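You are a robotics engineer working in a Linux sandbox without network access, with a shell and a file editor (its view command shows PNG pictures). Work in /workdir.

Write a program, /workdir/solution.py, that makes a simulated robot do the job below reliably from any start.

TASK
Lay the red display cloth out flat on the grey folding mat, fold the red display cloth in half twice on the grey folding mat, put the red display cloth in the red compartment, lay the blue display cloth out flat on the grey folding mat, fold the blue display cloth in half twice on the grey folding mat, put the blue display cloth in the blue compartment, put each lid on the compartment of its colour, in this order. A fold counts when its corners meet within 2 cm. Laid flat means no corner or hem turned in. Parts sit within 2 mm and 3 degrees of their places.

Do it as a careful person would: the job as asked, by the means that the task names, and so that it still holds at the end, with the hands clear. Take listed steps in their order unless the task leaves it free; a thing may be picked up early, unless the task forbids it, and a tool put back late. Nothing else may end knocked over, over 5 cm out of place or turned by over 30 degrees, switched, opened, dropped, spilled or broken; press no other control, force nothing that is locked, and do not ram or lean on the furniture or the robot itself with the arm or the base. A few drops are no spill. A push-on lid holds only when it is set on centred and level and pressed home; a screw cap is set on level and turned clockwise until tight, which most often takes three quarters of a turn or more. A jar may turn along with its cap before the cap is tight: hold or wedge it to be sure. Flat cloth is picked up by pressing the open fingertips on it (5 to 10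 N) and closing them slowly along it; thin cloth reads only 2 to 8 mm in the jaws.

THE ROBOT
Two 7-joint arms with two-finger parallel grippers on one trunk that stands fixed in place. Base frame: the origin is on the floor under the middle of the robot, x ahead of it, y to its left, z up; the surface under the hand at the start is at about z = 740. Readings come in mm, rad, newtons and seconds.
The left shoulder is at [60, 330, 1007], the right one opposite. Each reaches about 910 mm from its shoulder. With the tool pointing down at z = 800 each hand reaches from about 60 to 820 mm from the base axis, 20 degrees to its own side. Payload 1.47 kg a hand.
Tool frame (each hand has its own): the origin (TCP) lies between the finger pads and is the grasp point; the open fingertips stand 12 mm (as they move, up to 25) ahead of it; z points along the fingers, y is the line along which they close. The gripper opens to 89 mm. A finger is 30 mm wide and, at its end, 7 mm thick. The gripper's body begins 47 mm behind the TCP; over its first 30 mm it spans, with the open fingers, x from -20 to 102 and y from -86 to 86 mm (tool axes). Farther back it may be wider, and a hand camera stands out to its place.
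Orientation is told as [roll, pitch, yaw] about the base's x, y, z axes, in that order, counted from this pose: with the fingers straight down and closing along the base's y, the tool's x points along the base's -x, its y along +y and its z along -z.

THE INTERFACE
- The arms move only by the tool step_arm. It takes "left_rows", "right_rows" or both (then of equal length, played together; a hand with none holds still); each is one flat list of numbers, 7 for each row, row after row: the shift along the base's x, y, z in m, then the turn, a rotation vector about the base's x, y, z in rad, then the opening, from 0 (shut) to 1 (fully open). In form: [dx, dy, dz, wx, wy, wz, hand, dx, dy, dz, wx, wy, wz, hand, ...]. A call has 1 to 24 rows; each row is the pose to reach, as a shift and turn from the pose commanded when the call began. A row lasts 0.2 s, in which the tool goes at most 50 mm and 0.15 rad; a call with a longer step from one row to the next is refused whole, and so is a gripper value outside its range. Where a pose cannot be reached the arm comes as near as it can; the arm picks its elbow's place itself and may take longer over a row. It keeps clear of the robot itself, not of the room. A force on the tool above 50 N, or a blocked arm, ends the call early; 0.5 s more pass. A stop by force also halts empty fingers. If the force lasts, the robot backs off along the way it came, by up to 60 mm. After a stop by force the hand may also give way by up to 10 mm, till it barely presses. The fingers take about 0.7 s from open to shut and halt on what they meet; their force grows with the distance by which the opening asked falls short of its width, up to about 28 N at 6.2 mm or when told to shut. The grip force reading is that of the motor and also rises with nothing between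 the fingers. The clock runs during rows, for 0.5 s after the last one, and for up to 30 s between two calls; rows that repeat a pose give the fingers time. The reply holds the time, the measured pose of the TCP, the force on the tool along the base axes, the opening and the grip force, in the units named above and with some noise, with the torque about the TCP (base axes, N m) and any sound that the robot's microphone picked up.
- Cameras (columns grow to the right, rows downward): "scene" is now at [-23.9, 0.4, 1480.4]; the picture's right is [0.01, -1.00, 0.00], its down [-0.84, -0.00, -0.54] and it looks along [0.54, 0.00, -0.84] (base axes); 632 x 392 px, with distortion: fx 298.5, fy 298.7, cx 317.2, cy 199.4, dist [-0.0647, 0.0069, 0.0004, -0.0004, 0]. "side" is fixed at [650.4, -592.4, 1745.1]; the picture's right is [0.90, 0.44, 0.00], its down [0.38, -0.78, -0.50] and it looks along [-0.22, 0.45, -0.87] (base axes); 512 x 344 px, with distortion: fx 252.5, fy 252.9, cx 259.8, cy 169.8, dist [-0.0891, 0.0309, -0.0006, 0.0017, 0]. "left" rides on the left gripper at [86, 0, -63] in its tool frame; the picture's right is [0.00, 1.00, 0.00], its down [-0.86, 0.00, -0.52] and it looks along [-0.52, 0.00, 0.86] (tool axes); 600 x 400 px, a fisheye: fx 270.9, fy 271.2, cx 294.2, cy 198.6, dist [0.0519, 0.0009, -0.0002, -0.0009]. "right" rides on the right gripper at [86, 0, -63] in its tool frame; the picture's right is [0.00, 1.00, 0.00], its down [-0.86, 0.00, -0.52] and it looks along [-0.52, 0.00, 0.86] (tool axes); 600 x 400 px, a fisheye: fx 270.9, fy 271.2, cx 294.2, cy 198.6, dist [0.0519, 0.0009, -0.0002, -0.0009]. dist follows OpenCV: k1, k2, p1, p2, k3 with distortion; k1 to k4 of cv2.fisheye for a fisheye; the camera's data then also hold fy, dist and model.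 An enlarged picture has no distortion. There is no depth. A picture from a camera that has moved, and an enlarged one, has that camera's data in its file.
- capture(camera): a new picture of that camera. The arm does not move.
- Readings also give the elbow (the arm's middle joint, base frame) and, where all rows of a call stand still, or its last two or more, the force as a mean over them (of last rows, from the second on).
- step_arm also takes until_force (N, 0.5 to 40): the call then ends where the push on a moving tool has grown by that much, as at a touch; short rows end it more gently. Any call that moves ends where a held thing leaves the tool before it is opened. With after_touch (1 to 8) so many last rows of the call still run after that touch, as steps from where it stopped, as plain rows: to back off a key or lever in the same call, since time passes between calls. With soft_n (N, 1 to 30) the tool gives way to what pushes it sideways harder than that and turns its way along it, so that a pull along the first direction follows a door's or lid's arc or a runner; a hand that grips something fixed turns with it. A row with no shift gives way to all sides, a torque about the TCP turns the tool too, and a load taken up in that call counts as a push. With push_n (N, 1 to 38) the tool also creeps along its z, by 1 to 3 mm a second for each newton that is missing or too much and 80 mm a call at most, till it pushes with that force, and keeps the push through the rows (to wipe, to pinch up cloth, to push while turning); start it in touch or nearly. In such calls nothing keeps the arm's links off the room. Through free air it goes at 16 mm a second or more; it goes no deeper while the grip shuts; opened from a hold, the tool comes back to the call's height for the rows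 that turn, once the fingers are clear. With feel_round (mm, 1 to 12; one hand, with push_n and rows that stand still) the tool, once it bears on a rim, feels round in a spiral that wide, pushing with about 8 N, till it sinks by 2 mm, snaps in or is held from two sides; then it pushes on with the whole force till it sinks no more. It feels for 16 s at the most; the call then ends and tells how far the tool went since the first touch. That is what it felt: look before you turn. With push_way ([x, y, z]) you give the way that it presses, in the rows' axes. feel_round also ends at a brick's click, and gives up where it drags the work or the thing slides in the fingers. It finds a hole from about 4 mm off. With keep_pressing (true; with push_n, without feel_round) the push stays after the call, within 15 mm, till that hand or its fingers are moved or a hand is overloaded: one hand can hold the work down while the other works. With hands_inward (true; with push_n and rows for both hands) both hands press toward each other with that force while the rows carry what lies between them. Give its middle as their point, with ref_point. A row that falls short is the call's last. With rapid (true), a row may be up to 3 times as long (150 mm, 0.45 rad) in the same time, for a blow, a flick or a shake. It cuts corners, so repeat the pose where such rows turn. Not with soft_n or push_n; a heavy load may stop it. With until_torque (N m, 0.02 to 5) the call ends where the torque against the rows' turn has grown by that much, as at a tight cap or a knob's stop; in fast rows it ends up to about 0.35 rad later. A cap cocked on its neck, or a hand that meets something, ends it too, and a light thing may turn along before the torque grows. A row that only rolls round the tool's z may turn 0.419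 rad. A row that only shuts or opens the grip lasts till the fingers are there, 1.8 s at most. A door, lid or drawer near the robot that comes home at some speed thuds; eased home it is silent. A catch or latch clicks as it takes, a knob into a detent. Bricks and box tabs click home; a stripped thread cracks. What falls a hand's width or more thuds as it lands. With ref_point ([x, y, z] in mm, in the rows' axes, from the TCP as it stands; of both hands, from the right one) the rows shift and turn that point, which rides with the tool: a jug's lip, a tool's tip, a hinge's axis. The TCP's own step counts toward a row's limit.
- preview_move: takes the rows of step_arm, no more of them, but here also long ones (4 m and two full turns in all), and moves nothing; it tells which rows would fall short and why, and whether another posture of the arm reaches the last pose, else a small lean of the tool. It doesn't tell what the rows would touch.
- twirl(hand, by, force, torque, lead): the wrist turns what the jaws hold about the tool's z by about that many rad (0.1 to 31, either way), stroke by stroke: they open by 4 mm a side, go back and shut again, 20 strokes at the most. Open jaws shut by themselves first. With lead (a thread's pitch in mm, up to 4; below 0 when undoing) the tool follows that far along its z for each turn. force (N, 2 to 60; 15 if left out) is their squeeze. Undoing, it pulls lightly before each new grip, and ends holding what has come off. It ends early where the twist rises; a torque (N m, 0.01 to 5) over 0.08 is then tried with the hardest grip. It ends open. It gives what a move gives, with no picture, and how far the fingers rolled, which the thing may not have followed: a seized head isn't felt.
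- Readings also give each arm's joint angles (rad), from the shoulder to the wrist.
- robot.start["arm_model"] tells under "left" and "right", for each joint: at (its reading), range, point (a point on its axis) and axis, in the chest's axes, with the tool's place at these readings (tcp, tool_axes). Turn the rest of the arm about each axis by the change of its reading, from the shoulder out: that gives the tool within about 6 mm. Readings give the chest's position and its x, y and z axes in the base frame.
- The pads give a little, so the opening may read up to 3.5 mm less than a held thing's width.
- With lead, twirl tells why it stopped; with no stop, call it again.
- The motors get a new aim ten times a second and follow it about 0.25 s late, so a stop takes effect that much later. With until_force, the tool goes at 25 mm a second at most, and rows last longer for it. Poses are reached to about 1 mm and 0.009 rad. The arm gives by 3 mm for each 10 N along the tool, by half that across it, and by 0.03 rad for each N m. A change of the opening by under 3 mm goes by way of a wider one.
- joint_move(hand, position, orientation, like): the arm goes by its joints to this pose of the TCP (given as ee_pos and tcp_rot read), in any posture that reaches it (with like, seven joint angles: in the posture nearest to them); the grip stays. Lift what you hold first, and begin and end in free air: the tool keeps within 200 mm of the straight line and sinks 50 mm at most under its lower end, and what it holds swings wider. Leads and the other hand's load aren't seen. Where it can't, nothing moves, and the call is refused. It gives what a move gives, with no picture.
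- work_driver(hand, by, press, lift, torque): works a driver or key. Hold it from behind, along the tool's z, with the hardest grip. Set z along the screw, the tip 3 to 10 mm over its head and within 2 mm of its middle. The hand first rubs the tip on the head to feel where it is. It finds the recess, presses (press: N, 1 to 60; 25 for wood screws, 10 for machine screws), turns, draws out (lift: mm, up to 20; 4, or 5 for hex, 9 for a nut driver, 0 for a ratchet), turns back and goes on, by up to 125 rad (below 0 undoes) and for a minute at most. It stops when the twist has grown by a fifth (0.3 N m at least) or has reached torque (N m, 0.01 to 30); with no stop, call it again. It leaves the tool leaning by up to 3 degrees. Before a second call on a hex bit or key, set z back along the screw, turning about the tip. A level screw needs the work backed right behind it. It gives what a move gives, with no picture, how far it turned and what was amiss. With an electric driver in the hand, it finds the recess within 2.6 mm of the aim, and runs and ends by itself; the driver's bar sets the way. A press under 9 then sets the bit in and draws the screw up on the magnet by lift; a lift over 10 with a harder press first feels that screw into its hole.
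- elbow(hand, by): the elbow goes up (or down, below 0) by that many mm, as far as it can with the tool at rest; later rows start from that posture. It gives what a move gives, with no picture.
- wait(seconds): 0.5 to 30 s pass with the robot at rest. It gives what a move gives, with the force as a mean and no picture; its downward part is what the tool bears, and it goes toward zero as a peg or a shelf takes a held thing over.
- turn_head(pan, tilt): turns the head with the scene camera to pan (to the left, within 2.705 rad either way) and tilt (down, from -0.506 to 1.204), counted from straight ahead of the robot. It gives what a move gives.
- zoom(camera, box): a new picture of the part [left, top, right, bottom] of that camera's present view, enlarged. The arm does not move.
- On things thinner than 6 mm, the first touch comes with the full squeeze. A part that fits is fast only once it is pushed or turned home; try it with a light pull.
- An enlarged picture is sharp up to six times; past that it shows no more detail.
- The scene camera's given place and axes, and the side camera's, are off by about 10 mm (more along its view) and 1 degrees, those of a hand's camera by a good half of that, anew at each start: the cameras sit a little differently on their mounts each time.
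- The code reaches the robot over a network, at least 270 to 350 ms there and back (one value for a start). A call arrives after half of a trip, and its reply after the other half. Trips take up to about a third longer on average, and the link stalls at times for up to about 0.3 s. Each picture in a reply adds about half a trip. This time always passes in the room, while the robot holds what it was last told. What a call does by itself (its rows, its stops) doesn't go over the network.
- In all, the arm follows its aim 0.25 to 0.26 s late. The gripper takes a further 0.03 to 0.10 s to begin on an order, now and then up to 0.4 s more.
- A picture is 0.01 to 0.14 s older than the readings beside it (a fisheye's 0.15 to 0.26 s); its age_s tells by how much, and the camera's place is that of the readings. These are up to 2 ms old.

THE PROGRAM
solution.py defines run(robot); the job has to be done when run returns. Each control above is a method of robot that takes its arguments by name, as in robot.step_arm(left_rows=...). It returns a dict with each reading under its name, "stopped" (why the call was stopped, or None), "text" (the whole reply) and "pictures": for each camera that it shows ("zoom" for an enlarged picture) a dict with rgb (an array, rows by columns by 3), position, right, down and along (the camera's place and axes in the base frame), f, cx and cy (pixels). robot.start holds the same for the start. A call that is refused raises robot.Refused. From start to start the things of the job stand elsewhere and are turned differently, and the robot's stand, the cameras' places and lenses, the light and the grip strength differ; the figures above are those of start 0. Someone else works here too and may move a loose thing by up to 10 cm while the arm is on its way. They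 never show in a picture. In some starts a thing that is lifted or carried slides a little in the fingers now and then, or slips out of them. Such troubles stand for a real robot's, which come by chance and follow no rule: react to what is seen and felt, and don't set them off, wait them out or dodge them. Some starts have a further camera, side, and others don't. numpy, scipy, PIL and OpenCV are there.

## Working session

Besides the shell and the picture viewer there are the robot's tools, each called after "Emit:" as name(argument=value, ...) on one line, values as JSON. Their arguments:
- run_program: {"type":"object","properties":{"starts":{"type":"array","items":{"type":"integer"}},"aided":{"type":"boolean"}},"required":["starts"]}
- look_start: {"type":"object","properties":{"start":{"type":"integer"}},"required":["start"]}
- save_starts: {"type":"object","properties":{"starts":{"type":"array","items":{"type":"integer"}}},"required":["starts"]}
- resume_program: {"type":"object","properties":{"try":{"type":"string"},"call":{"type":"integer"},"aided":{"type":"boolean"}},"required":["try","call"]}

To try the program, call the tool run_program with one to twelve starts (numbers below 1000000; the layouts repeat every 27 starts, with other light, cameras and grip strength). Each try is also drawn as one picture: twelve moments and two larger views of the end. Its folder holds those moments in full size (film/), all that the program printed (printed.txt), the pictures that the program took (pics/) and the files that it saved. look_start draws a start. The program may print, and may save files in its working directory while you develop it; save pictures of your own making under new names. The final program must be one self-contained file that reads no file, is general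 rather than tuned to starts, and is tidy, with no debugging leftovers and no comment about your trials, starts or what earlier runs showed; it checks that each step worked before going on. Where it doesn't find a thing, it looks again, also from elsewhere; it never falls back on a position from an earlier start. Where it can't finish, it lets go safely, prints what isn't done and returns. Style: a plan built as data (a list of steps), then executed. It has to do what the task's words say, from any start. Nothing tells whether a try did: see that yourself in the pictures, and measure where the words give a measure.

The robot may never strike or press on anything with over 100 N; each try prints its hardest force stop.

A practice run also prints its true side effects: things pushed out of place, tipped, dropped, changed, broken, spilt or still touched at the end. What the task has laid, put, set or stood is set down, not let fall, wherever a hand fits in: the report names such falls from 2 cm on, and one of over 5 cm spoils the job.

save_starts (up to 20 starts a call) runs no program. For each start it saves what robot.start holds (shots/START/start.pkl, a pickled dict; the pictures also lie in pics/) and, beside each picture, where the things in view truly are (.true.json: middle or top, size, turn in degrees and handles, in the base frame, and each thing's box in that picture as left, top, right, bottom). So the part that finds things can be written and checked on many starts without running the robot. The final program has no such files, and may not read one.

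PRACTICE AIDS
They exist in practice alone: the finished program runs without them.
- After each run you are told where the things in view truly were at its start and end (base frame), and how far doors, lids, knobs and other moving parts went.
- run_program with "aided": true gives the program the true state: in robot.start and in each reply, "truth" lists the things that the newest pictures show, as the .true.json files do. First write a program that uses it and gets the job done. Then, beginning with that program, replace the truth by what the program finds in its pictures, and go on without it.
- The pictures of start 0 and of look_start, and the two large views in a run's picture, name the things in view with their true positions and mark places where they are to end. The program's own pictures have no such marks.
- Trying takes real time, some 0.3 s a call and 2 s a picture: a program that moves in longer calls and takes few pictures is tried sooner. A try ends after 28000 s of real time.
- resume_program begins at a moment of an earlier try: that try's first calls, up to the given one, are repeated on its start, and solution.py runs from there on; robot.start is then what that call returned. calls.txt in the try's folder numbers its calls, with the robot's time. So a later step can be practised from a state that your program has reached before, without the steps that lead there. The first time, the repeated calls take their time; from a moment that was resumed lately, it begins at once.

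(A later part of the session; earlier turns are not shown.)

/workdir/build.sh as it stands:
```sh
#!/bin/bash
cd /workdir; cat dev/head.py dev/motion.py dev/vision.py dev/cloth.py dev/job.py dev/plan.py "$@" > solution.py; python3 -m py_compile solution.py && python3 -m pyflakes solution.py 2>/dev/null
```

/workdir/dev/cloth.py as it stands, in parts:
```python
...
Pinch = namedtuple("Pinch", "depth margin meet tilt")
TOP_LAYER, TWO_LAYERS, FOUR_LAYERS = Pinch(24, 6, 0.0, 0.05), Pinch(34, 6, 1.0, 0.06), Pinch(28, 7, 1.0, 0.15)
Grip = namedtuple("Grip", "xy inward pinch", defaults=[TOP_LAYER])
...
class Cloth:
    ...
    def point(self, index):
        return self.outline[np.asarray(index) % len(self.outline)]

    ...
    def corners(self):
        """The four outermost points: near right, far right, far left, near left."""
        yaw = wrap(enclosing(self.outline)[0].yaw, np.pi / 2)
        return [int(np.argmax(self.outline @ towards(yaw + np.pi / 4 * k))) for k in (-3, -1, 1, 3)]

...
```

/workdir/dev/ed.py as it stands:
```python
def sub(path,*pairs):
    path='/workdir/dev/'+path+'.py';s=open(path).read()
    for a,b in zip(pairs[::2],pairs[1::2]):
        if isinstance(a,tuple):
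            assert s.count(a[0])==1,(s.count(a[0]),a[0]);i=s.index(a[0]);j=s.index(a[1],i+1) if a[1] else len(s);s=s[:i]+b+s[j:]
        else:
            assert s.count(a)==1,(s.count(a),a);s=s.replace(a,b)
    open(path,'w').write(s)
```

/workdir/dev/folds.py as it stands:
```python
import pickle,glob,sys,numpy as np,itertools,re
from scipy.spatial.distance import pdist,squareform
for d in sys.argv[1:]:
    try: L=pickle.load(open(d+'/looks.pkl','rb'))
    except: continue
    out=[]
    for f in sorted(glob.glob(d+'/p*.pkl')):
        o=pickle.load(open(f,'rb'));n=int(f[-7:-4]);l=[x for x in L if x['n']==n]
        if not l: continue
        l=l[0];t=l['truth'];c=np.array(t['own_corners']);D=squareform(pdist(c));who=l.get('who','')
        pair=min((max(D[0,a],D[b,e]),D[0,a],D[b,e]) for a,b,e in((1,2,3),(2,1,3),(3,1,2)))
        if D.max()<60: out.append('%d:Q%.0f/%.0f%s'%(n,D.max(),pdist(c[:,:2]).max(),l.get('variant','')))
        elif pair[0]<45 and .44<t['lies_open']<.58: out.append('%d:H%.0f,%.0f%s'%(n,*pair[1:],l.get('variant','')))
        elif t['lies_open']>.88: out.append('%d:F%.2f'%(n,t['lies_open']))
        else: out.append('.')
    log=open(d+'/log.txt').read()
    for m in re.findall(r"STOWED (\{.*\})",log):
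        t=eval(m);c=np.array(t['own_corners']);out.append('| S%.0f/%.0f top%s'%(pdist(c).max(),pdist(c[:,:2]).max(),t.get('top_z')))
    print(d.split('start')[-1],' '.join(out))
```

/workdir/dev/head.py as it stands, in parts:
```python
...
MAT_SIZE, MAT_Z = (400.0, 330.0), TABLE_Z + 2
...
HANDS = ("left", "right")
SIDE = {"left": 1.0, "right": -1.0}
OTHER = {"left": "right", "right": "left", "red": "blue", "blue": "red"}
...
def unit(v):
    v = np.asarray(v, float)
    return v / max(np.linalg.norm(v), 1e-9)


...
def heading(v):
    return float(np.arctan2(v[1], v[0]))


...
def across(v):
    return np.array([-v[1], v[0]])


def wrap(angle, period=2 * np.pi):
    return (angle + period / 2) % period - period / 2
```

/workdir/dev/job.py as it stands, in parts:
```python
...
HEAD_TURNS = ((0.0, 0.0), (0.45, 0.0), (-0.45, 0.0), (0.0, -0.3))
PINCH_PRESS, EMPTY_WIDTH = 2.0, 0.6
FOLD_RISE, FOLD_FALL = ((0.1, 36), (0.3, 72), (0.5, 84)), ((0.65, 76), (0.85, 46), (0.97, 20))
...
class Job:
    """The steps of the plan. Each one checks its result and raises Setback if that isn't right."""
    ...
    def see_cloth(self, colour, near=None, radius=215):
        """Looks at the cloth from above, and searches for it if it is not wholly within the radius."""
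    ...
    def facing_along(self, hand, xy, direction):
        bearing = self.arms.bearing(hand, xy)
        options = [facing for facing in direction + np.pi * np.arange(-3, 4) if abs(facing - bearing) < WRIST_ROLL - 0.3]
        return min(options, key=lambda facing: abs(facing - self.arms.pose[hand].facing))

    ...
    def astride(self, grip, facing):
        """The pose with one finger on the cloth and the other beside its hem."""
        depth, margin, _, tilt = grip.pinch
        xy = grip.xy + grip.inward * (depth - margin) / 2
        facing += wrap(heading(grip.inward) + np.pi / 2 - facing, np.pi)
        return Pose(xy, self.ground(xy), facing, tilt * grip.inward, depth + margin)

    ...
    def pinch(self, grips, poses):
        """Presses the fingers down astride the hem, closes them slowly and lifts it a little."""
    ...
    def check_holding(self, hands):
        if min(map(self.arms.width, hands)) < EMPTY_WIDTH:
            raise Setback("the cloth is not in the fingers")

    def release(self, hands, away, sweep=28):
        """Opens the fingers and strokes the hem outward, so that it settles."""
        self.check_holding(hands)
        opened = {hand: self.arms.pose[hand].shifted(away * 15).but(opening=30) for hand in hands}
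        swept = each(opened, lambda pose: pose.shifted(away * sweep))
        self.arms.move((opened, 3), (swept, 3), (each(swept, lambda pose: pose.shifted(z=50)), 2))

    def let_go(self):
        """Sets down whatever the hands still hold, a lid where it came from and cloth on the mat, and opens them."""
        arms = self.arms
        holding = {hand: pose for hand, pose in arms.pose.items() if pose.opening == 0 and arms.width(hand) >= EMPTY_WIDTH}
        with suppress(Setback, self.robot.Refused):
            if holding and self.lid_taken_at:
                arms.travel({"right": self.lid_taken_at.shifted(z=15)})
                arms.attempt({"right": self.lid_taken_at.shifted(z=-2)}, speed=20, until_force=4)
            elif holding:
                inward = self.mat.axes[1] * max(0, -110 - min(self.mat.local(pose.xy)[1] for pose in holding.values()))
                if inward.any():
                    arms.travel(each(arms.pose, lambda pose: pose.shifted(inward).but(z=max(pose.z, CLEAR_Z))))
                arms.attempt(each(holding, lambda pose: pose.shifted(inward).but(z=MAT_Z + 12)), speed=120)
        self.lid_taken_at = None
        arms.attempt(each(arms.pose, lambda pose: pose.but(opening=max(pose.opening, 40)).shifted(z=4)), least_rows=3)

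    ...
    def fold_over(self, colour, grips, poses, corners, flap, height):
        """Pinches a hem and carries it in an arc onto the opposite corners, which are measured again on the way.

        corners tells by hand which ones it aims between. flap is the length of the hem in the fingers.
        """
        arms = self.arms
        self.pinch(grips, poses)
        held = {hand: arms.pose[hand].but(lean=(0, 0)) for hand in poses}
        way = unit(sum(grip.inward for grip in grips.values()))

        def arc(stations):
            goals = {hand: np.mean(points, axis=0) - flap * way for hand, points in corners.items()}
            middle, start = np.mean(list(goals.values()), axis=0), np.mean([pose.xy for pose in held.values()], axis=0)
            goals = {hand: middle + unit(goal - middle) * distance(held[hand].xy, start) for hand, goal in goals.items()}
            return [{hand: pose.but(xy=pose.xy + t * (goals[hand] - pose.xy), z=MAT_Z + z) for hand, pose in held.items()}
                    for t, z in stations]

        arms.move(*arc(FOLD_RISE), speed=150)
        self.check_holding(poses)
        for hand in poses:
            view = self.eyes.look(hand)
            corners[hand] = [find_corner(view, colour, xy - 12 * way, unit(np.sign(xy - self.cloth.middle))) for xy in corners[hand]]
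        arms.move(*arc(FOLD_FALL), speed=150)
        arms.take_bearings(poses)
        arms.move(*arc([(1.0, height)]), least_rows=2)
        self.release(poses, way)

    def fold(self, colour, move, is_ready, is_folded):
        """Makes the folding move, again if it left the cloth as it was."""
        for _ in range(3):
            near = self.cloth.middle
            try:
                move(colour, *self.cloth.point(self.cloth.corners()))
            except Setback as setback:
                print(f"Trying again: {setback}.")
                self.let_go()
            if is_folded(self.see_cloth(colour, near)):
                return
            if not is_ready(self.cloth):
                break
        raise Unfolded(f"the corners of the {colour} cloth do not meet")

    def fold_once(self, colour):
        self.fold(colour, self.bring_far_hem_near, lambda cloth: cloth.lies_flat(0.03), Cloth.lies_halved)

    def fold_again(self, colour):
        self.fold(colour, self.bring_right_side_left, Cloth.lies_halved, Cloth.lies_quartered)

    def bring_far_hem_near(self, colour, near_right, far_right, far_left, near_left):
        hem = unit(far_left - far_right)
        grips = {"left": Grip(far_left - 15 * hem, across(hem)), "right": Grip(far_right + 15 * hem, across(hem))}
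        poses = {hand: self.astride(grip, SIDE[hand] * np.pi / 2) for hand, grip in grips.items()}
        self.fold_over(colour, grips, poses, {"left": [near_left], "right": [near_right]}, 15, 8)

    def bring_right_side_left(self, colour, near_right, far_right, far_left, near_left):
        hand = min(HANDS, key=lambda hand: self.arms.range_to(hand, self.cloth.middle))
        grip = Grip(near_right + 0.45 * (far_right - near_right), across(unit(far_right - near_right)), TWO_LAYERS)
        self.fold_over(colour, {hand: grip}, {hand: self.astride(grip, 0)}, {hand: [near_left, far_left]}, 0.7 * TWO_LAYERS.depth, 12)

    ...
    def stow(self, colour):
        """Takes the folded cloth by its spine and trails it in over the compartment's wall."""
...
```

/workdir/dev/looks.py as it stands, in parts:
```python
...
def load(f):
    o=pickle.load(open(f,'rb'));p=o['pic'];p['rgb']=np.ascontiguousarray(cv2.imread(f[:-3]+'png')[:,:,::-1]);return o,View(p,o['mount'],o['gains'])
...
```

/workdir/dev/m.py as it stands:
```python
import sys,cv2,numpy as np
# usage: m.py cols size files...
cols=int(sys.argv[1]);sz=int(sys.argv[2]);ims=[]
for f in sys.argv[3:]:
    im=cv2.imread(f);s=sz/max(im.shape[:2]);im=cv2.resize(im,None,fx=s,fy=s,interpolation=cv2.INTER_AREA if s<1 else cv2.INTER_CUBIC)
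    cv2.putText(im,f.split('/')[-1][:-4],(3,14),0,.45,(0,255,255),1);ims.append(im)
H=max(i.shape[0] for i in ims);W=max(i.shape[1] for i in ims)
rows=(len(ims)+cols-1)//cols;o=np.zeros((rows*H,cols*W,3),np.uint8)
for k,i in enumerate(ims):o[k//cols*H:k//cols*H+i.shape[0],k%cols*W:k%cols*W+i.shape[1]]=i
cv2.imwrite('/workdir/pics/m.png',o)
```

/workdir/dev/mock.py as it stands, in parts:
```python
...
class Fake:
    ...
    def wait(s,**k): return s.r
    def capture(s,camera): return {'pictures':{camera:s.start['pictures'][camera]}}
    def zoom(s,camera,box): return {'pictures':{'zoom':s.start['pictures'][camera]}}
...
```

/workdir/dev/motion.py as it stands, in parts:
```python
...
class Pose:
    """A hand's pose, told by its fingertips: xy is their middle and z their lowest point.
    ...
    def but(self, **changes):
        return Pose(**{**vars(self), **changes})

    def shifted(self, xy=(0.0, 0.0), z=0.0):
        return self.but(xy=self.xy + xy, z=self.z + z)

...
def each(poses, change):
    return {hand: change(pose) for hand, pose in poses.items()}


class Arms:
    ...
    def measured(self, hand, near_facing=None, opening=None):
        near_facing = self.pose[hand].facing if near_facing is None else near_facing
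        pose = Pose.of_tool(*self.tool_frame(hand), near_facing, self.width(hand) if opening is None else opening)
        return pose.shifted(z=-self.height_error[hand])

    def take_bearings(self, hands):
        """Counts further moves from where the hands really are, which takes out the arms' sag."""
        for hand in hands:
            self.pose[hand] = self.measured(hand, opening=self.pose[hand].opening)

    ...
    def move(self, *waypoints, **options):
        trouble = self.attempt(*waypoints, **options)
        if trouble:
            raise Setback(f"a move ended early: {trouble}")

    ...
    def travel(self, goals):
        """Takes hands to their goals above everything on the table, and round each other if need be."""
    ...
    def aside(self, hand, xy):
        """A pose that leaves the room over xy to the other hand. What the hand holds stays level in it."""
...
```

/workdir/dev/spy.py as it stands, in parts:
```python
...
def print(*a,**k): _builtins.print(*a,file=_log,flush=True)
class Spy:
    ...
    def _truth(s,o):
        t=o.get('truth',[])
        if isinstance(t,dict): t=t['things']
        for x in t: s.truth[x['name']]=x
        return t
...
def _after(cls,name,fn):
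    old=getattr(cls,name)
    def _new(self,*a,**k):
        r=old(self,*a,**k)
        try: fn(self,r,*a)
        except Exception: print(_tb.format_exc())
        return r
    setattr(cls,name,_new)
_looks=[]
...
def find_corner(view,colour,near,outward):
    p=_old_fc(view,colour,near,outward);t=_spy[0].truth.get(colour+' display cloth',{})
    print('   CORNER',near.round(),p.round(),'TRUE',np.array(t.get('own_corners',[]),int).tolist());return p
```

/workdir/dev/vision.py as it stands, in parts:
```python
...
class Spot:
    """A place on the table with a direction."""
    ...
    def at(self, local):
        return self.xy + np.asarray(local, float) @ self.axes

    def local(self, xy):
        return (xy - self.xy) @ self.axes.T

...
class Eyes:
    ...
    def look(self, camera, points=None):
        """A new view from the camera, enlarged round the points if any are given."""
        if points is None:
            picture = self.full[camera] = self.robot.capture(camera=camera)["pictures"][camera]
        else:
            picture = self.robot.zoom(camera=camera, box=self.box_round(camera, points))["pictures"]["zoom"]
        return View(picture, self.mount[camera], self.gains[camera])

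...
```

View /workdir/pics/m.png

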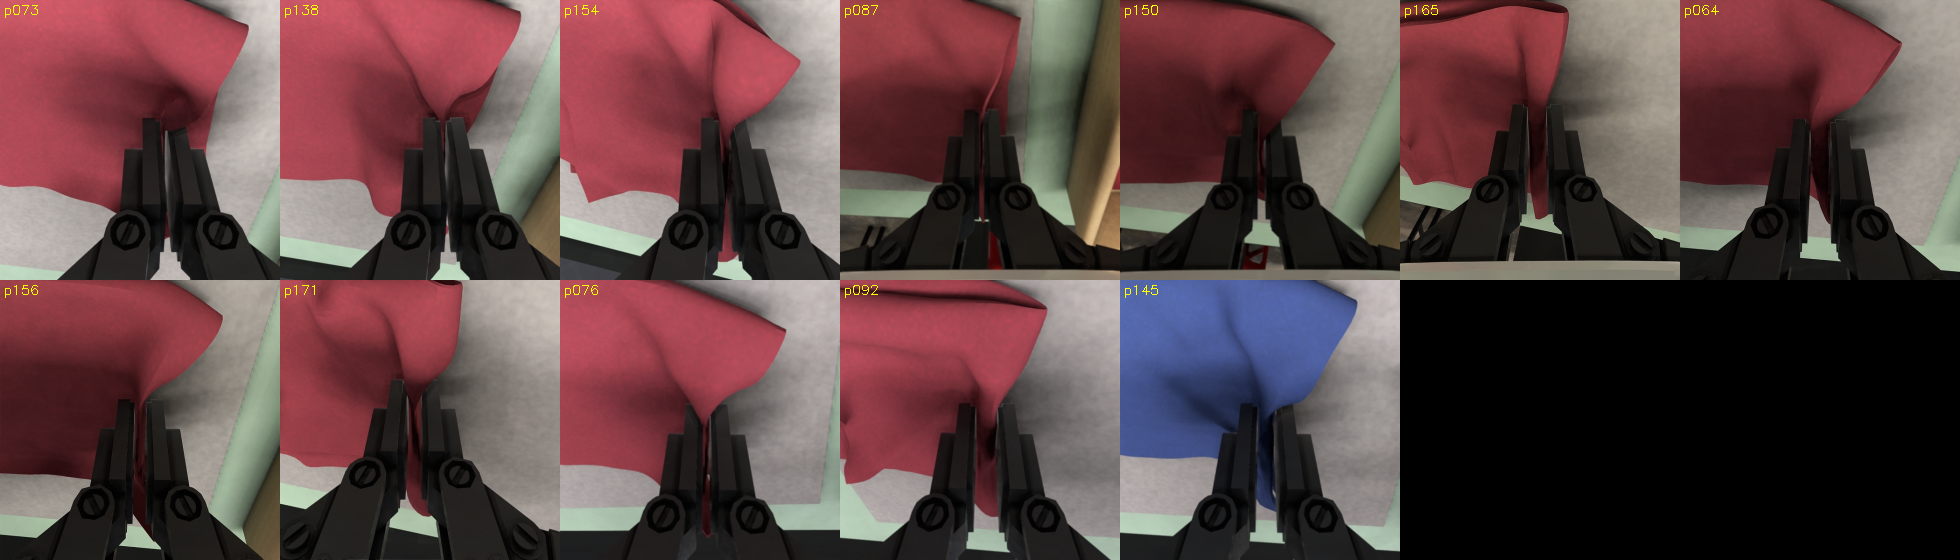

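```bash
cd /workdir; cat > dev/mkres.py <<'E'
# mkres.py rundir call -> dev/res.py : restores calibration for a resumed try
import sys,pickle,glob,re,numpy as np
d,call=sys.argv[1],int(sys.argv[2]);M={};G={}
for f in sorted(glob.glob(d+'/p*.pkl')):
    o=pickle.load(open(f,'rb'))
    if o['mat'] is None: continue
    M[o['cam']]=o['mount'].tolist();G[o['cam']]=o['gains'].tolist();mat=o['mat'].tolist()
    if int(f[-7:-4])<=call and o['box'] is not None: box=o['box'].tolist()
H=eval(re.search(r'HEIGHT (.*)',open(d+'/log.txt').read())[1])
open('/workdir/dev/res.py','w').write(f'''
def restored(robot,limit):
    r=Spy(robot,limit);st=dict(r.start);st.update(r.wait(seconds=0.5));st['arm_model']={{h:{{'point':[[60.,330*SIDE[h],0]]}} for h in HANDS}}
    st['pictures']={{c:robot.capture(camera=c)['pictures'][c] for c in('scene',*HANDS)}};r.start=st;j=Job(r)
    j.eyes.mount.update({{c:np.array(v) for c,v in {M}.items()}});j.eyes.gains.update({{c:np.array(v) for c,v in {G}.items()}})
    j.mat=Spot(*{mat});j.box=Spot(*{box});j.arms.height_error={H};j.arms.take_bearings(HANDS)
    j.work=Spot(*j.mat.at(np.clip(j.mat.local((480, 0)), (-65, -10), (45, 5))), j.mat.yaw)
    return r,j
''')
E
python3 dev/mkres.py runs/010_start4 141; sed -n '139,143p' runs/010_start4/calls.txt | cut -c1-120
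cat > dev/exp6.py <<'E'
def run(robot):
    r,j=restored(robot,700);a=j.arms
    try:
        c=j.see_cloth('red',j.work.xy)
        tests=[(.25,Pinch(14,6,0,.05),Pinch(10,6,0,.05)),(.5,Pinch(18,6,0,.05),Pinch(14,10,0,.09)),(.75,Pinch(14,6,1,.05),Pinch(24,6,0,.05))]
        for t,pl,pr in tests:
            nr,fr,fl,nl=c.point(c.corners())
            def on(p): return c.outline[np.argmin(np.linalg.norm(c.outline-p,axis=1))]
            for h,g in(('left',Grip(on(nl+t*(fl-nl)),across(unit(nl-fl)),pl)),('right',Grip(on(nr+t*(fr-nr)),across(unit(fr-nr)),pr))):
                if h=='right':
                    c=j.see_cloth('red',j.work.xy);g=g._replace(xy=on(g.xy))
                p=j.astride(g,0);print('   TEST',h,g.pinch)
                try: j.pinch({h:g},{h:p})
                except Setback as e: print(e)
                r.zoom(camera=h,box=[244,200,344,300])
                down=a.pose[h].but(z=MAT_Z+3,lean=(0,0)).shifted(-6*g.inward)
                a.move({h:down},({h:down.but(opening=40).shifted(z=3)},3),speed=80)
                r.zoom(camera=h,box=[224,180,364,320])
                a.move({h:a.pose[h].shifted(z=40)})
            c=j.see_cloth('red',j.work.xy)
    except BaseException: print(_tb.format_exc())
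E
./build.sh dev/spy.py dev/res.py dev/exp6.py
```

```text
139 379.4 s step_arm
140 383.0 s step_arm
141 383.3 s zoom
142 386.8 s step_arm
143 390.8 s step_arm
```

Emit:
resume_program(try="010_start4", call=141, aided=true)

```text
start 4: the program ran to its end; ended at 485 s after 60 calls; force stops 0; side effects: none; picture: runs/011_start4/film.png
truly, at the start (base frame, mm): red display cloth middle [428.0, 343.0, 761.0], its own corners [[455.0, 323.0, 741.0], [434.0, 263.0, 758.0], [375.0, 241.0, 744.0], [394.0, 419.0, 742.0]], 24% lying open; grey folding mat top [490.0, 86.0, 742.0], turned -90.0 degrees; red compartment top [387.0, -197.0, 746.0], turned -90.0 degrees; blue display cloth middle [621.0, 428.0, 761.0], its own corners [[603.0, 453.0, 742.0], [625.0, 504.0, 753.0], [720.0, 486.0, 741.0], [545.0, 415.0, 741.0]], 22% lying open; blue compartment top [563.0, -197.0, 746.0], turned -90.0 degrees; red box lid middle [598.0, -419.0, 756.0], turned 156.0 degrees; blue box lid middle [378.0, -419.0, 756.0], turned -90.0 degrees; cloth box middle [475.0, -197.0, 762.0], turned -90.0 degrees
truly, at the end (base frame, mm): red display cloth middle [476.0, 70.0, 745.0], its own corners [[350.0, 198.0, 751.0], [593.0, 181.0, 754.0], [594.0, -59.0, 744.0], [362.0, -46.0, 753.0]], 96% lying open; grey folding mat top [490.0, 86.0, 742.0], turned -90.0 degrees; red compartment top [387.0, -197.0, 746.0], turned -90.0 degrees; blue display cloth middle [621.0, 428.0, 761.0], its own corners [[603.0, 453.0, 742.0], [625.0, 504.0, 753.0], [720.0, 486.0, 741.0], [545.0, 415.0, 741.0]], 22% lying open; blue compartment top [563.0, -197.0, 746.0], turned -90.0 degrees; red box lid middle [598.0, -419.0, 756.0], turned 156.0 degrees; blue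 box lid middle [378.0, -419.0, 756.0], turned -90.0 degrees; cloth box middle [475.0, -197.0, 762.0], turned -90.0 degrees
```

```bash
cd /workdir; d=runs/011_start4; grep -E 'TEST|pinch.*n15|not in' $d/log.txt | sed -E 's/ j[0-9.,-]+//g' | cut -c1-120; cat > dev/peeks.sh <<'E'
#!/bin/bash
# peeks.sh rundir cols size : the pictures taken outside the job's own steps
python3 dev/m.py $2 $3 $(grep -E '^#[0-9]+ (peek\S*)? zoom' $1/log.txt | sed -E 's/^#([0-9]+) .*/\1/' | xargs printf "$1/p%03d.png\n")
E
chmod +x dev/peeks.sh; dev/peeks.sh $d 6 300
```

```text
   TEST left Pinch(depth=14, margin=6, meet=0, tilt=0.05)
#5 pinch  r17 t395.5 | L n15 [402.8,205.3,767.8] F[1,-1,4] w2.0 g28
   TEST right Pinch(depth=10, margin=6, meet=0, tilt=0.05)
#13 pinch  r35 t408.6 | L n15 [425.8,361.0,964.5] F[0,0,0] w88.4 g0 | R n15 [425.4,-39.7,780.2] F[0,0,1] w16.1 g0
#14 pinch  r43 t412.7 | R n15 [427.6,-47.5,767.7] F[1,0,2] w0.2 g22
the cloth is not in the fingers
   TEST left Pinch(depth=18, margin=6, meet=0, tilt=0.05)
#23 pinch  r64 t429.4 | L n15 [461.5,216.6,768.1] F[0,-2,6] w2.4 g28
   TEST right Pinch(depth=14, margin=10, meet=0, tilt=0.09)
#32 pinch  r89 t444.7 | R n15 [478.2,-43.3,767.6] F[-1,1,3] w0.1 g22
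the cloth is not in the fingers
   TEST left Pinch(depth=14, margin=6, meet=1, tilt=0.05)
#41 pinch  r109 t459.7 | L n15 [523.2,200.9,767.9] F[1,1,5] w0.0 g18
   TEST right Pinch(depth=24, margin=6, meet=0, tilt=0.05)
#50 pinch  r130 t474.8 | R n15 [542.8,-46.8,771.9] F[0,2,6] w2.9 g28
```

View /workdir/pics/m.png

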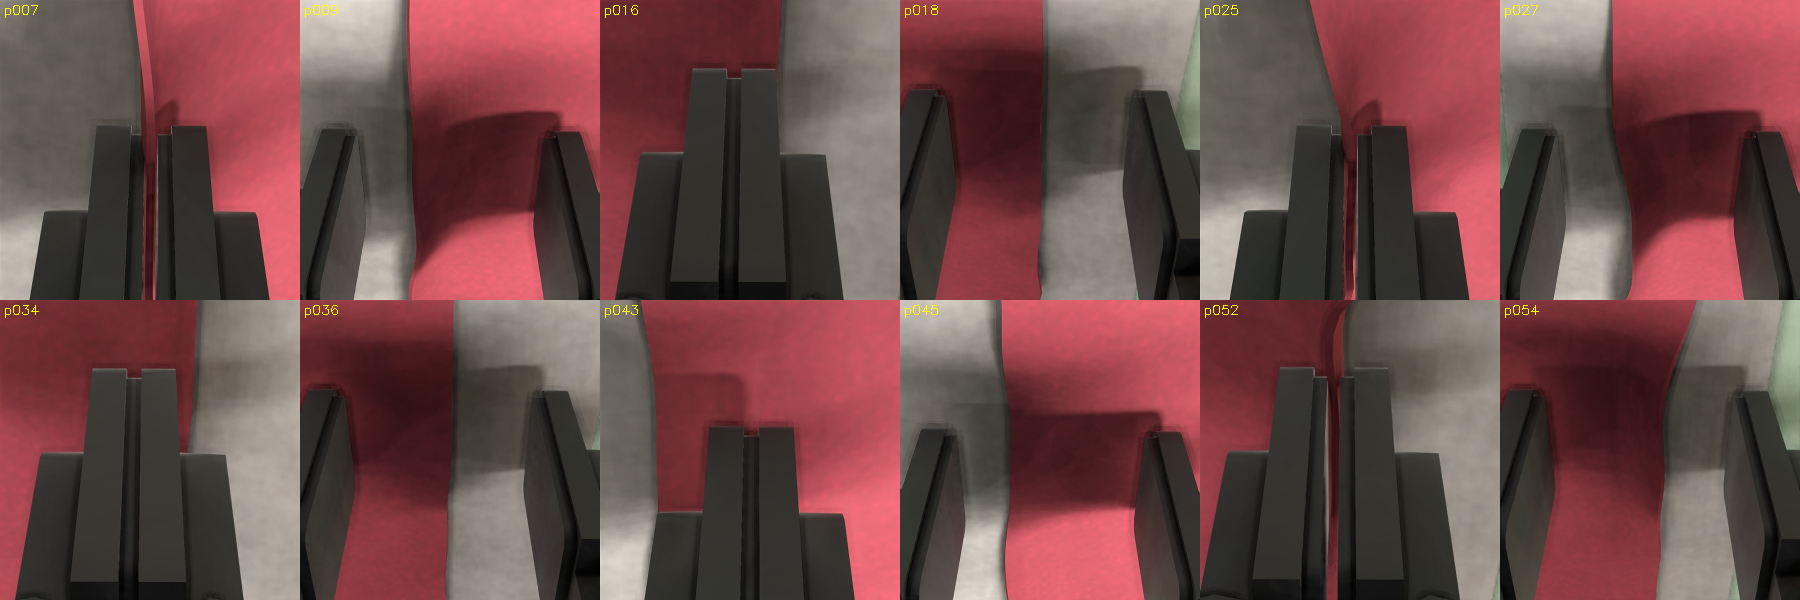

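```bash
cd /workdir/dev; python3 - <<'E'
from ed import sub
sub('job','PINCH_PRESS, EMPTY_WIDTH = 2.0, 0.6','PINCH_PRESS, EMPTY_WIDTH = 3.0, 0.6',
'''    def let_go(self):''','''    def smooth(self, corners, layers):
        """Pins the cloth with one finger and strokes a corner flat with the other. corners tells its number by hand."""
        arms, pinned, stroked = self.arms, {}, {}
        for hand, number in corners.items():
            corner = self.cloth.point(self.cloth.corners()[number])
            outward = unit(np.sign(corner - self.cloth.middle))
            facing = self.facing_along(hand, corner, heading(outward) + np.pi / 2) if len(corners) == 1 else SIDE[hand] * np.pi / 2
            facing += wrap(heading(outward) + np.pi / 2 - facing, np.pi)
            pinned[hand] = Pose(corner - 44 * outward, MAT_Z + 1.2 * layers - 1.5, facing, opening=4)
            stroked[hand] = pinned[hand].shifted(25 * outward, -1.5).but(opening=54)
        others = {OTHER[hand]: arms.aside(OTHER[hand], pose.xy) for hand, pose in pinned.items()}
        arms.travel({**others, **each(pinned, lambda pose: pose.shifted(z=30))})
        arms.take_bearings(pinned)
        arms.move((pinned, 4), (stroked, 7))
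        arms.move((each(stroked, lambda pose: pose.shifted(z=40)), 2))

    def let_go(self):''',
'''        corners tells by hand which ones it aims between. flap is the length of the hem in the fingers.
        """
        arms = self.arms
''','''        corners tells by hand which one it holds and which one it aims at. flap is the length of hem in the fingers.
        """
        arms = self.arms
''',
('        def arc(stations):','    def fold(self'),'''        beside = {hand: across(way) * ((grips[hand].xy - own) @ across(way)) - flap * way for hand, (own, _) in corners.items()}
        goals = {hand: aim + beside[hand] for hand, (_, aim) in corners.items()}

        def arc(stations):
            return [{hand: pose.but(xy=pose.xy + t * (goals[hand] - pose.xy), z=MAT_Z + z) for hand, pose in held.items()}
                    for t, z in stations]

        arms.move(*arc(FOLD_RISE), speed=150)
        self.check_holding(poses)
        for hand, (_, aim) in corners.items():
            goals[hand] = find_corner(self.eyes.look(hand), colour, aim - 12 * way, unit(np.sign(aim - self.cloth.middle))) + beside[hand]
        arms.move(*arc(FOLD_FALL), speed=150)
        arms.take_bearings(poses)
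        arms.move(*arc([(1.0, height)]), least_rows=2)
        self.release(poses, way, 0)

''',
'{"left": [near_left], "right": [near_right]}, 15, 8)','{"left": (far_left, near_left), "right": (far_right, near_right)}, 18, 6)',
'0.45 * (far_right - near_right), across','0.33 * (far_right - near_right), across',
'{hand: [near_left, far_left]}, 0.7 * TWO_LAYERS.depth, 12)','{hand: (near_right, near_left)}, 0.75 * TWO_LAYERS.depth, 10)')
sub('cloth','Pinch(34, 6, 1.0, 0.06), Pinch(28, 7, 1.0, 0.15)','Pinch(24, 6, 0.6, 0.11), Pinch(20, 7, 1.0, 0.17)')
E
cd ..; cat > dev/exp6.py <<'E'
def peek(self,res,grips,poses):
    for h,g in grips.items(): self.robot.zoom(camera=h,box=[214,170,374,330])
_after(Job,'pinch',peek)
def run(robot):
    r,j=restored(robot,700);a=j.arms;see=lambda:j.see_cloth('red',j.cloth.middle)
    try:
        c=j.see_cloth('red',j.work.xy)
        j.smooth({'left':3,'right':0},1);j.smooth({'left':2,'right':1},1);see()
        j.fold_once('red');j.smooth({'left':3,'right':0},2);see()
        j.fold_again('red');j.smooth({'left':3},4);j.stow('red');print('   STOWED',r.truth.get('red display cloth'))
    except BaseException: print(_tb.format_exc())
E
./build.sh dev/spy.py dev/res.py dev/exp6.py
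```

```text
(no output)
```

Emit:
resume_program(try="010_start4", call=141, aided=true)

```text
start 4: the program ran to its end; ended at 472 s after 43 calls; force stops 0; side effects: none; picture: runs/012_start4/film.png
truly, at the start (base frame, mm): red display cloth middle [428.0, 343.0, 761.0], its own corners [[455.0, 323.0, 741.0], [434.0, 263.0, 758.0], [375.0, 241.0, 744.0], [394.0, 419.0, 742.0]], 24% lying open; grey folding mat top [490.0, 86.0, 742.0], turned -90.0 degrees; red compartment top [387.0, -197.0, 746.0], turned -90.0 degrees; blue display cloth middle [621.0, 428.0, 761.0], its own corners [[603.0, 453.0, 742.0], [625.0, 504.0, 753.0], [720.0, 486.0, 741.0], [545.0, 415.0, 741.0]], 22% lying open; blue compartment top [563.0, -197.0, 746.0], turned -90.0 degrees; red box lid middle [598.0, -419.0, 756.0], turned 156.0 degrees; blue box lid middle [378.0, -419.0, 756.0], turned -90.0 degrees; cloth box middle [475.0, -197.0, 762.0], turned -90.0 degrees
truly, at the end (base frame, mm): red display cloth middle [399.0, 148.0, 748.0], its own corners [[341.0, 209.0, 745.0], [351.0, 215.0, 743.0], [323.0, 195.0, 746.0], [336.0, 202.0, 753.0]], 28% lying open; grey folding mat top [490.0, 86.0, 742.0], turned -90.0 degrees; red compartment top [387.0, -197.0, 746.0], turned -90.0 degrees; blue display cloth middle [621.0, 428.0, 761.0], its own corners [[603.0, 453.0, 742.0], [625.0, 504.0, 753.0], [720.0, 486.0, 741.0], [545.0, 415.0, 741.0]], 22% lying open; blue compartment top [563.0, -197.0, 746.0], turned -90.0 degrees; red box lid middle [598.0, -419.0, 756.0], turned 156.0 degrees; blue box lid middle [378.0, -419.0, 756.0], turned -90.0 degrees; cloth box middle [475.0, -197.0, 762.0], turned -90.0 degrees
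```

```bash
cd /workdir; cat > dev/show.sh <<'E'
#!/bin/bash
d=${1:-$(ls -d runs/* | tail -1)}; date; python3 dev/folds.py $d
grep -E 'CLOTH|CORNER|pinch.*n15.* w[0-9]\.|smooth.* n11 .*w5|Error|Setback|Trying|TEST|!!' $d/log.txt | sed -E 's/ j[0-9.,-]+//g; s/ r[0-9]+ t[0-9.]+//; s/, /,/g; s/ flat \w+//; s/\. /,/g' | cut -c1-160
dev/peeks.sh $d 8 240; cp pics/m.png pics/m2.png; PACK=1 FIT=1 python3 dev/looks.py 320 6 $d
python3 -c "
import cv2,numpy as np
cv2.imwrite('pics/m.png',np.vstack([cv2.imread('pics/m.png'),cv2.imread('pics/m2.png')]))"
E
chmod +x dev/show.sh; dev/show.sh
```

```text
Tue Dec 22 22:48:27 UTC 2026
4 3:F0.98 11:F0.98 24:H20,11 29:H17,19 40:Q35/34
   CLOTH red spread 1.03 sides [239,255,247,253.] TRUE 0.98 754.0 [[340,195,750],[588,199,754],[606,-40,743],[367,-45,753]]
#5 smooth  | L n11 [355.6,183.6,766.2] F[0,-1,0] w54.0 g0 | R n11 [381.1,-43.4,766.1] F[0,0,0] w53.5 g0
#8 smooth  | L n11 [573.6,197.5,765.7] F[1,-1,1] w53.6 g0 | R n11 [592.8,-29.3,765.9] F[0,0,0] w54.4 g0
   CLOTH red spread 1.04 sides [252,255,256,256.] TRUE 0.98 756.0 [[338,204,748],[593,202,753],[599,-50,743],[350,-46,756]]
#13 pinch<fold_over  | L n15 [603.6,188.8,767.9] F[-1,0,5] w2.7 g12 | R n15 [605.8,-33.5,767.8] F[-2,0,4] w2.5 g25
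   CORNER [350,205.] [367,207.] TRUE [[369,210,748],[477,186,827],[483,-48,827],[377,-40,756]]
   CORNER [358,-51.] [372,-39.] TRUE [[369,210,748],[477,186,827],[483,-48,827],[377,-40,756]]
   CLOTH red spread 0.52 sides [113,264,129,253.] TRUE 0.51 758.0 [[346,215,748],[366,211,746],[353,-22,758],[353,-33,756]]
#26 smooth  | L n11 [360.2,200.3,766.0] F[1,-2,2] w54.9 g1 | R n11 [362.5,-25.3,766.2] F[0,1,2] w54.9 g1
   CLOTH red spread 0.53 sides [113,263,129,256.] TRUE 0.5 757.0 [[343,217,749],[357,226,744],[335,-21,757],[347,-36,754]]
#31 pinch<fold_over  | L n15 [384.6,-33.8,769.5] F[1,-2,5] w2.2 g28
   CORNER [343,205.] [339,212.] TRUE [[341,208,748],[351,212,745],[334,105,816],[346,95,834]]
   CLOTH red spread 0.28 sides [129,118,145,114.] TRUE 0.28 764.0 [[341,209,745],[351,215,743],[323,195,746],[336,202,753]]
```

View /workdir/pics/m.png

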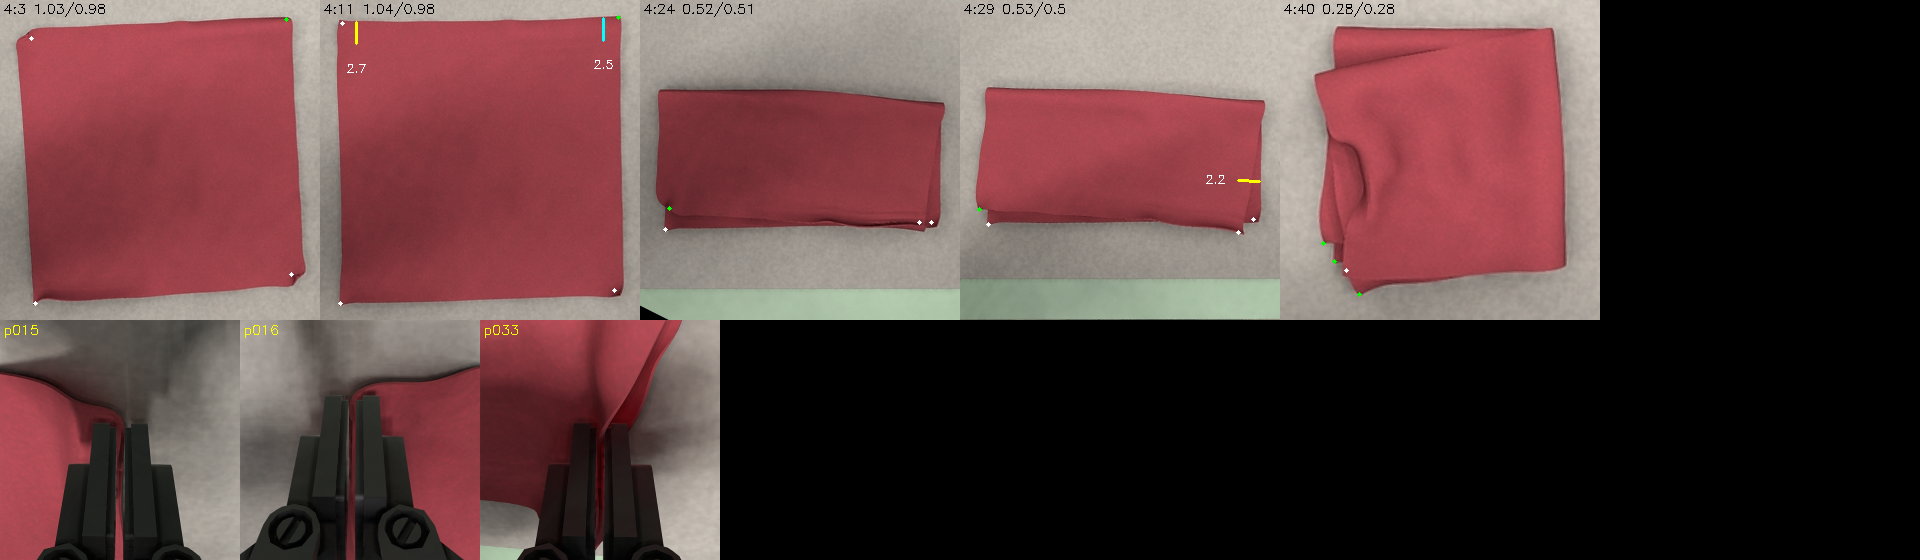

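```bash
cd /workdir; python3 - <<'E'
import re,glob,numpy as np
for f in sorted(glob.glob('runs/010*/log.txt')):
    L=open(f).read().split('\n')
    for i,l in enumerate(L):
        if 'CORNER' in l and 'CORNER' not in ''.join(L[i-2:i]):
            c=np.array(eval(l.split('TRUE ')[1]));w=re.findall(r' w([0-9.]+)',L[i-2]);pos=re.findall(r'n\d+ (\[[^\]]*\])',L[i-2])
            j=next(k for k in range(i,len(L)) if 'CLOTH' in L[k]);e=np.array(eval(L[j][L[j].index('[['):]))
            j=next(k for k in range(i,0,-1) if 'CLOTH' in L[k]);b=np.array(eval(L[j][L[j].index('[['):]))
            up=c[:,2]>775
            print(f[9:16],w,'heldz',c[up,2]-826,'lower moved: pinch',(c-b)[~up,:2].tolist(),'later',(e-c)[~up,:2].tolist())
E
cd dev; python3 - <<'E'
from ed import sub
sub('job','''        self.release(poses, way, 0)
''','''        self.check_holding(poses)
        opened = {hand: arms.pose[hand].but(opening=14).shifted(3 * way) for hand in poses}
        arms.move((opened, 2))
        arms.move((each(opened, lambda pose: pose.shifted(8 * way, 40)), 3))
''')
E
cd ..; cat >> dev/spy.py <<'E'
def trace(*names):
    def after(self,res,*a):
        fr=_sys._getframe(1)
        while fr and fr.f_code.co_name not in names: fr=fr.f_back
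        if not fr: return
        r=self.robot;h=min(HANDS,key=lambda h:self.pose[h].z);o=r._r.zoom(camera=h,box=[184,140,404,360]);r._truth(o);r.k=getattr(r,'k',0)+1
        cv2.imwrite('t%03d.png'%r.k,o['pictures']['zoom']['rgb'][:,:,::-1])
        print('   TRACE%d'%r.k,fr.f_code.co_name[:4],*('%s%d,%d,%d w%.1f'%(h[0],*m.xy,m.z-MAT_Z,m.opening) for h in HANDS for m in[self.measured(h)] if m.z<930),'|',*('%d,%d,%d'%(x,y,z-MAT_Z) for x,y,z in r.truth[(_looks[-1]['colour'])+' display cloth']['own_corners']))
    _after(Arms,'play',after)
E
cat > dev/exp6.py <<'E'
trace('fold_over')
def run(robot):
    global TOP_LAYER
    r,j=restored(robot,700);a=j.arms;see=lambda:j.see_cloth('red',j.cloth.middle)
    try:
        c=j.see_cloth('red',j.work.xy);Grip.__new__.__defaults__=(Pinch(16,6,0,.06),)
        j.smooth({'left':3,'right':0},1);j.smooth({'left':2,'right':1},1);see()
        j.fold_once('red');j.fold_again('red')
    except BaseException: print(_tb.format_exc())
E
sed -i "s/'CLOTH|CORNER|pinch.\*n15.\* w\[0-9\]\\\\.|smooth.\* n11 .\*w5|/'CLOTH|TRACE|STOWED|/" dev/show.sh
sed -i 's#dev/peeks.sh $d 8 240#python3 dev/m.py 10 192 $d/t*.png#' dev/show.sh; cat dev/show.sh | head -4; ./build.sh dev/spy.py dev/res.py dev/exp6.py
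```

```text
start14 ['1.5', '2.8'] heldz [11 13] lower moved: pinch [[31, -10], [20, -8]] later [[-13, -2], [3, -1]]
start14 ['2.2'] heldz [22] lower moved: pinch [[-7, 10], [1, 0], [0, 0]] later [[-22, 115], [3, 7], [-2, 1]]
start14 ['2.6', '2.8'] heldz [ 0 12] lower moved: pinch [[20, -8], [28, -8]] later [[-63, -1], [-4, -4]]
start14 ['2.0'] heldz [13  1] lower moved: pinch [[11, -29], [12, -22]] later [[-5, 1], [-3, -1]]
start3/ ['2.8', '1.6'] heldz [12  4] lower moved: pinch [[28, 5], [24, 4]] later [[-10, 1], [-1, 2]]
start3/ ['2.1'] heldz [9] lower moved: pinch [[0, -20], [-19, 46], [-1, -22]] later [[0, 0], [3, 54], [-1, 0]]
start3/ ['2.7', '2.2'] heldz [1 4] lower moved: pinch [[25, 5], [20, 4]] later [[-1, 3], [-3, 1]]
start3/ ['3.1'] heldz [ 8 17] lower moved: pinch [[-1, 1], [0, 0]] later [[-4, 5], [0, 2]]
start4/ ['2.4', '1.5'] heldz [-2 -1] lower moved: pinch [[13, 17], [21, 12]] later [[-25, 1], [3, -1]]
start4/ ['8.5'] heldz [14] lower moved: pinch [[0, 0], [-16, 75], [0, 0]] later [[-1, 0], [3, 44], [-7, 2]]
start4/ ['2.3', '2.5'] heldz [11  1] lower moved: pinch [[23, 2], [25, -1]] later [[-6, 0], [-6, -6]]
start4/ ['4.7'] heldz [24 14] lower moved: pinch [[1, -9], [2, -9]] later [[0, 1], [-2, 3]]
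start9/ ['1.3', '2.1'] heldz [10 -1] lower moved: pinch [[23, 2], [26, -6]] later [[0, -1], [-18, 8]]
start9/ ['2.7'] heldz [11 22] lower moved: pinch [[-1, -6], [1, -3]] later [[2, 8], [0, 1]]
start9/ ['1.6', '2.6'] heldz [ 9 -2] lower moved: pinch [[32, 7], [17, 0]] later [[-2, 0], [-1, 0]]
start9/ ['7.9'] heldz [23  2] lower moved: pinch [[0, 0], [0, 0]] later [[-4, 0], [-2, 1]]
#!/bin/bash
d=${1:-$(ls -d runs/* | tail -1)}; date; python3 dev/folds.py $d
grep -E 'CLOTH|TRACE|STOWED|Error|Setback|Trying|TEST|!!' $d/log.txt | sed -E 's/ j[0-9.,-]+//g; s/ r[0-9]+ t[0-9.]+//; s/, /,/g; s/ flat \w+//; s/\. /,/g' | cut -c1-160
python3 dev/m.py 10 192 $d/t*.png; cp pics/m.png pics/m2.png; PACK=1 FIT=1 python3 dev/looks.py 320 6 $d
```

Emit:
resume_program(try="010_start4", call=141, aided=true)

```text
start 4: the program ran to its end; ended at 468 s after 53 calls; force stops 0; side effects: none; picture: runs/013_start4/film.png
truly, at the start (base frame, mm): red display cloth middle [428.0, 343.0, 761.0], its own corners [[455.0, 323.0, 741.0], [434.0, 263.0, 758.0], [375.0, 241.0, 744.0], [394.0, 419.0, 742.0]], 24% lying open; grey folding mat top [490.0, 86.0, 742.0], turned -90.0 degrees; red compartment top [387.0, -197.0, 746.0], turned -90.0 degrees; blue display cloth middle [621.0, 428.0, 761.0], its own corners [[603.0, 453.0, 742.0], [625.0, 504.0, 753.0], [720.0, 486.0, 741.0], [545.0, 415.0, 741.0]], 22% lying open; blue compartment top [563.0, -197.0, 746.0], turned -90.0 degrees; red box lid middle [598.0, -419.0, 756.0], turned 156.0 degrees; blue box lid middle [378.0, -419.0, 756.0], turned -90.0 degrees; cloth box middle [475.0, -197.0, 762.0], turned -90.0 degrees
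truly, at the end (base frame, mm): red display cloth middle [416.0, 134.0, 748.0], its own corners [[355.0, 195.0, 744.0], [360.0, 191.0, 745.0], [343.0, 179.0, 748.0], [349.0, 182.0, 752.0]], 27% lying open; grey folding mat top [490.0, 86.0, 742.0], turned -90.0 degrees; red compartment top [387.0, -197.0, 746.0], turned -90.0 degrees; blue display cloth middle [621.0, 428.0, 761.0], its own corners [[603.0, 453.0, 742.0], [625.0, 504.0, 753.0], [720.0, 486.0, 741.0], [545.0, 415.0, 741.0]], 22% lying open; blue compartment top [563.0, -197.0, 746.0], turned -90.0 degrees; red box lid middle [598.0, -419.0, 756.0], turned 156.0 degrees; blue box lid middle [378.0, -419.0, 756.0], turned -90.0 degrees; cloth box middle [475.0, -197.0, 762.0], turned -90.0 degrees
```

```bash
cd /workdir; dev/show.sh
```

```text
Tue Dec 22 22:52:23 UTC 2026
4 3:F0.98 11:F0.99 23:H7,14 34:Q21/21
   CLOTH red spread 1.03 sides [240,254,248,253.] TRUE 0.98 754.0 [[340,195,750],[588,199,754],[606,-40,743],[367,-45,753]]
   CLOTH red spread 1.04 sides [253,256,257,252.] TRUE 0.99 756.0 [[336,195,750],[591,206,752],[607,-48,743],[356,-52,756]]
TypeError: unsupported operand type(s) for +: 'function' and 'int'
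TypeError: unsupported operand type(s) for +: 'function' and 'int'
TypeError: unsupported operand type(s) for +: 'function' and 'int'
TypeError: unsupported operand type(s) for +: 'function' and 'int'
TypeError: unsupported operand type(s) for +: 'function' and 'int'
TypeError: unsupported operand type(s) for +: 'function' and 'int'
TypeError: unsupported operand type(s) for +: 'function' and 'int'
TypeError: unsupported operand type(s) for +: 'function' and 'int'
   CLOTH red spread 0.50 sides [113,257,127,253.] TRUE 0.49 763.0 [[355,194,748],[361,190,750],[383,-48,746],[376,-53,757]]
TypeError: unsupported operand type(s) for +: 'function' and 'int'
TypeError: unsupported operand type(s) for +: 'function' and 'int'
TypeError: unsupported operand type(s) for +: 'function' and 'int'
TypeError: unsupported operand type(s) for +: 'function' and 'int'
TypeError: unsupported operand type(s) for +: 'function' and 'int'
TypeError: unsupported operand type(s) for +: 'function' and 'int'
TypeError: unsupported operand type(s) for +: 'function' and 'int'
TypeError: unsupported operand type(s) for +: 'function' and 'int'
   CLOTH red spread 0.28 sides [129,120,141,114.] TRUE 0.27 761.0 [[355,195,744],[360,191,745],[343,179,748],[349,182,752]][ WARN:0@0.009] global loadsave.cpp:275 findDecoder imread_('runs/013_start4/t*.png'): can't open/read file: check file path/integrity
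Traceback (most recent call last):
  File "/workdir/dev/m.py", line 5, in <module>
    im=cv2.imread(f);s=sz/max(im.shape[:2]);im=cv2.resize(im,None,fx=s,fy=s,interpolation=cv2.INTER_AREA if s<1 else cv2.INTER_CUBIC)
                              ^^^^^^^^
AttributeError: 'NoneType' object has no attribute 'shape'
```

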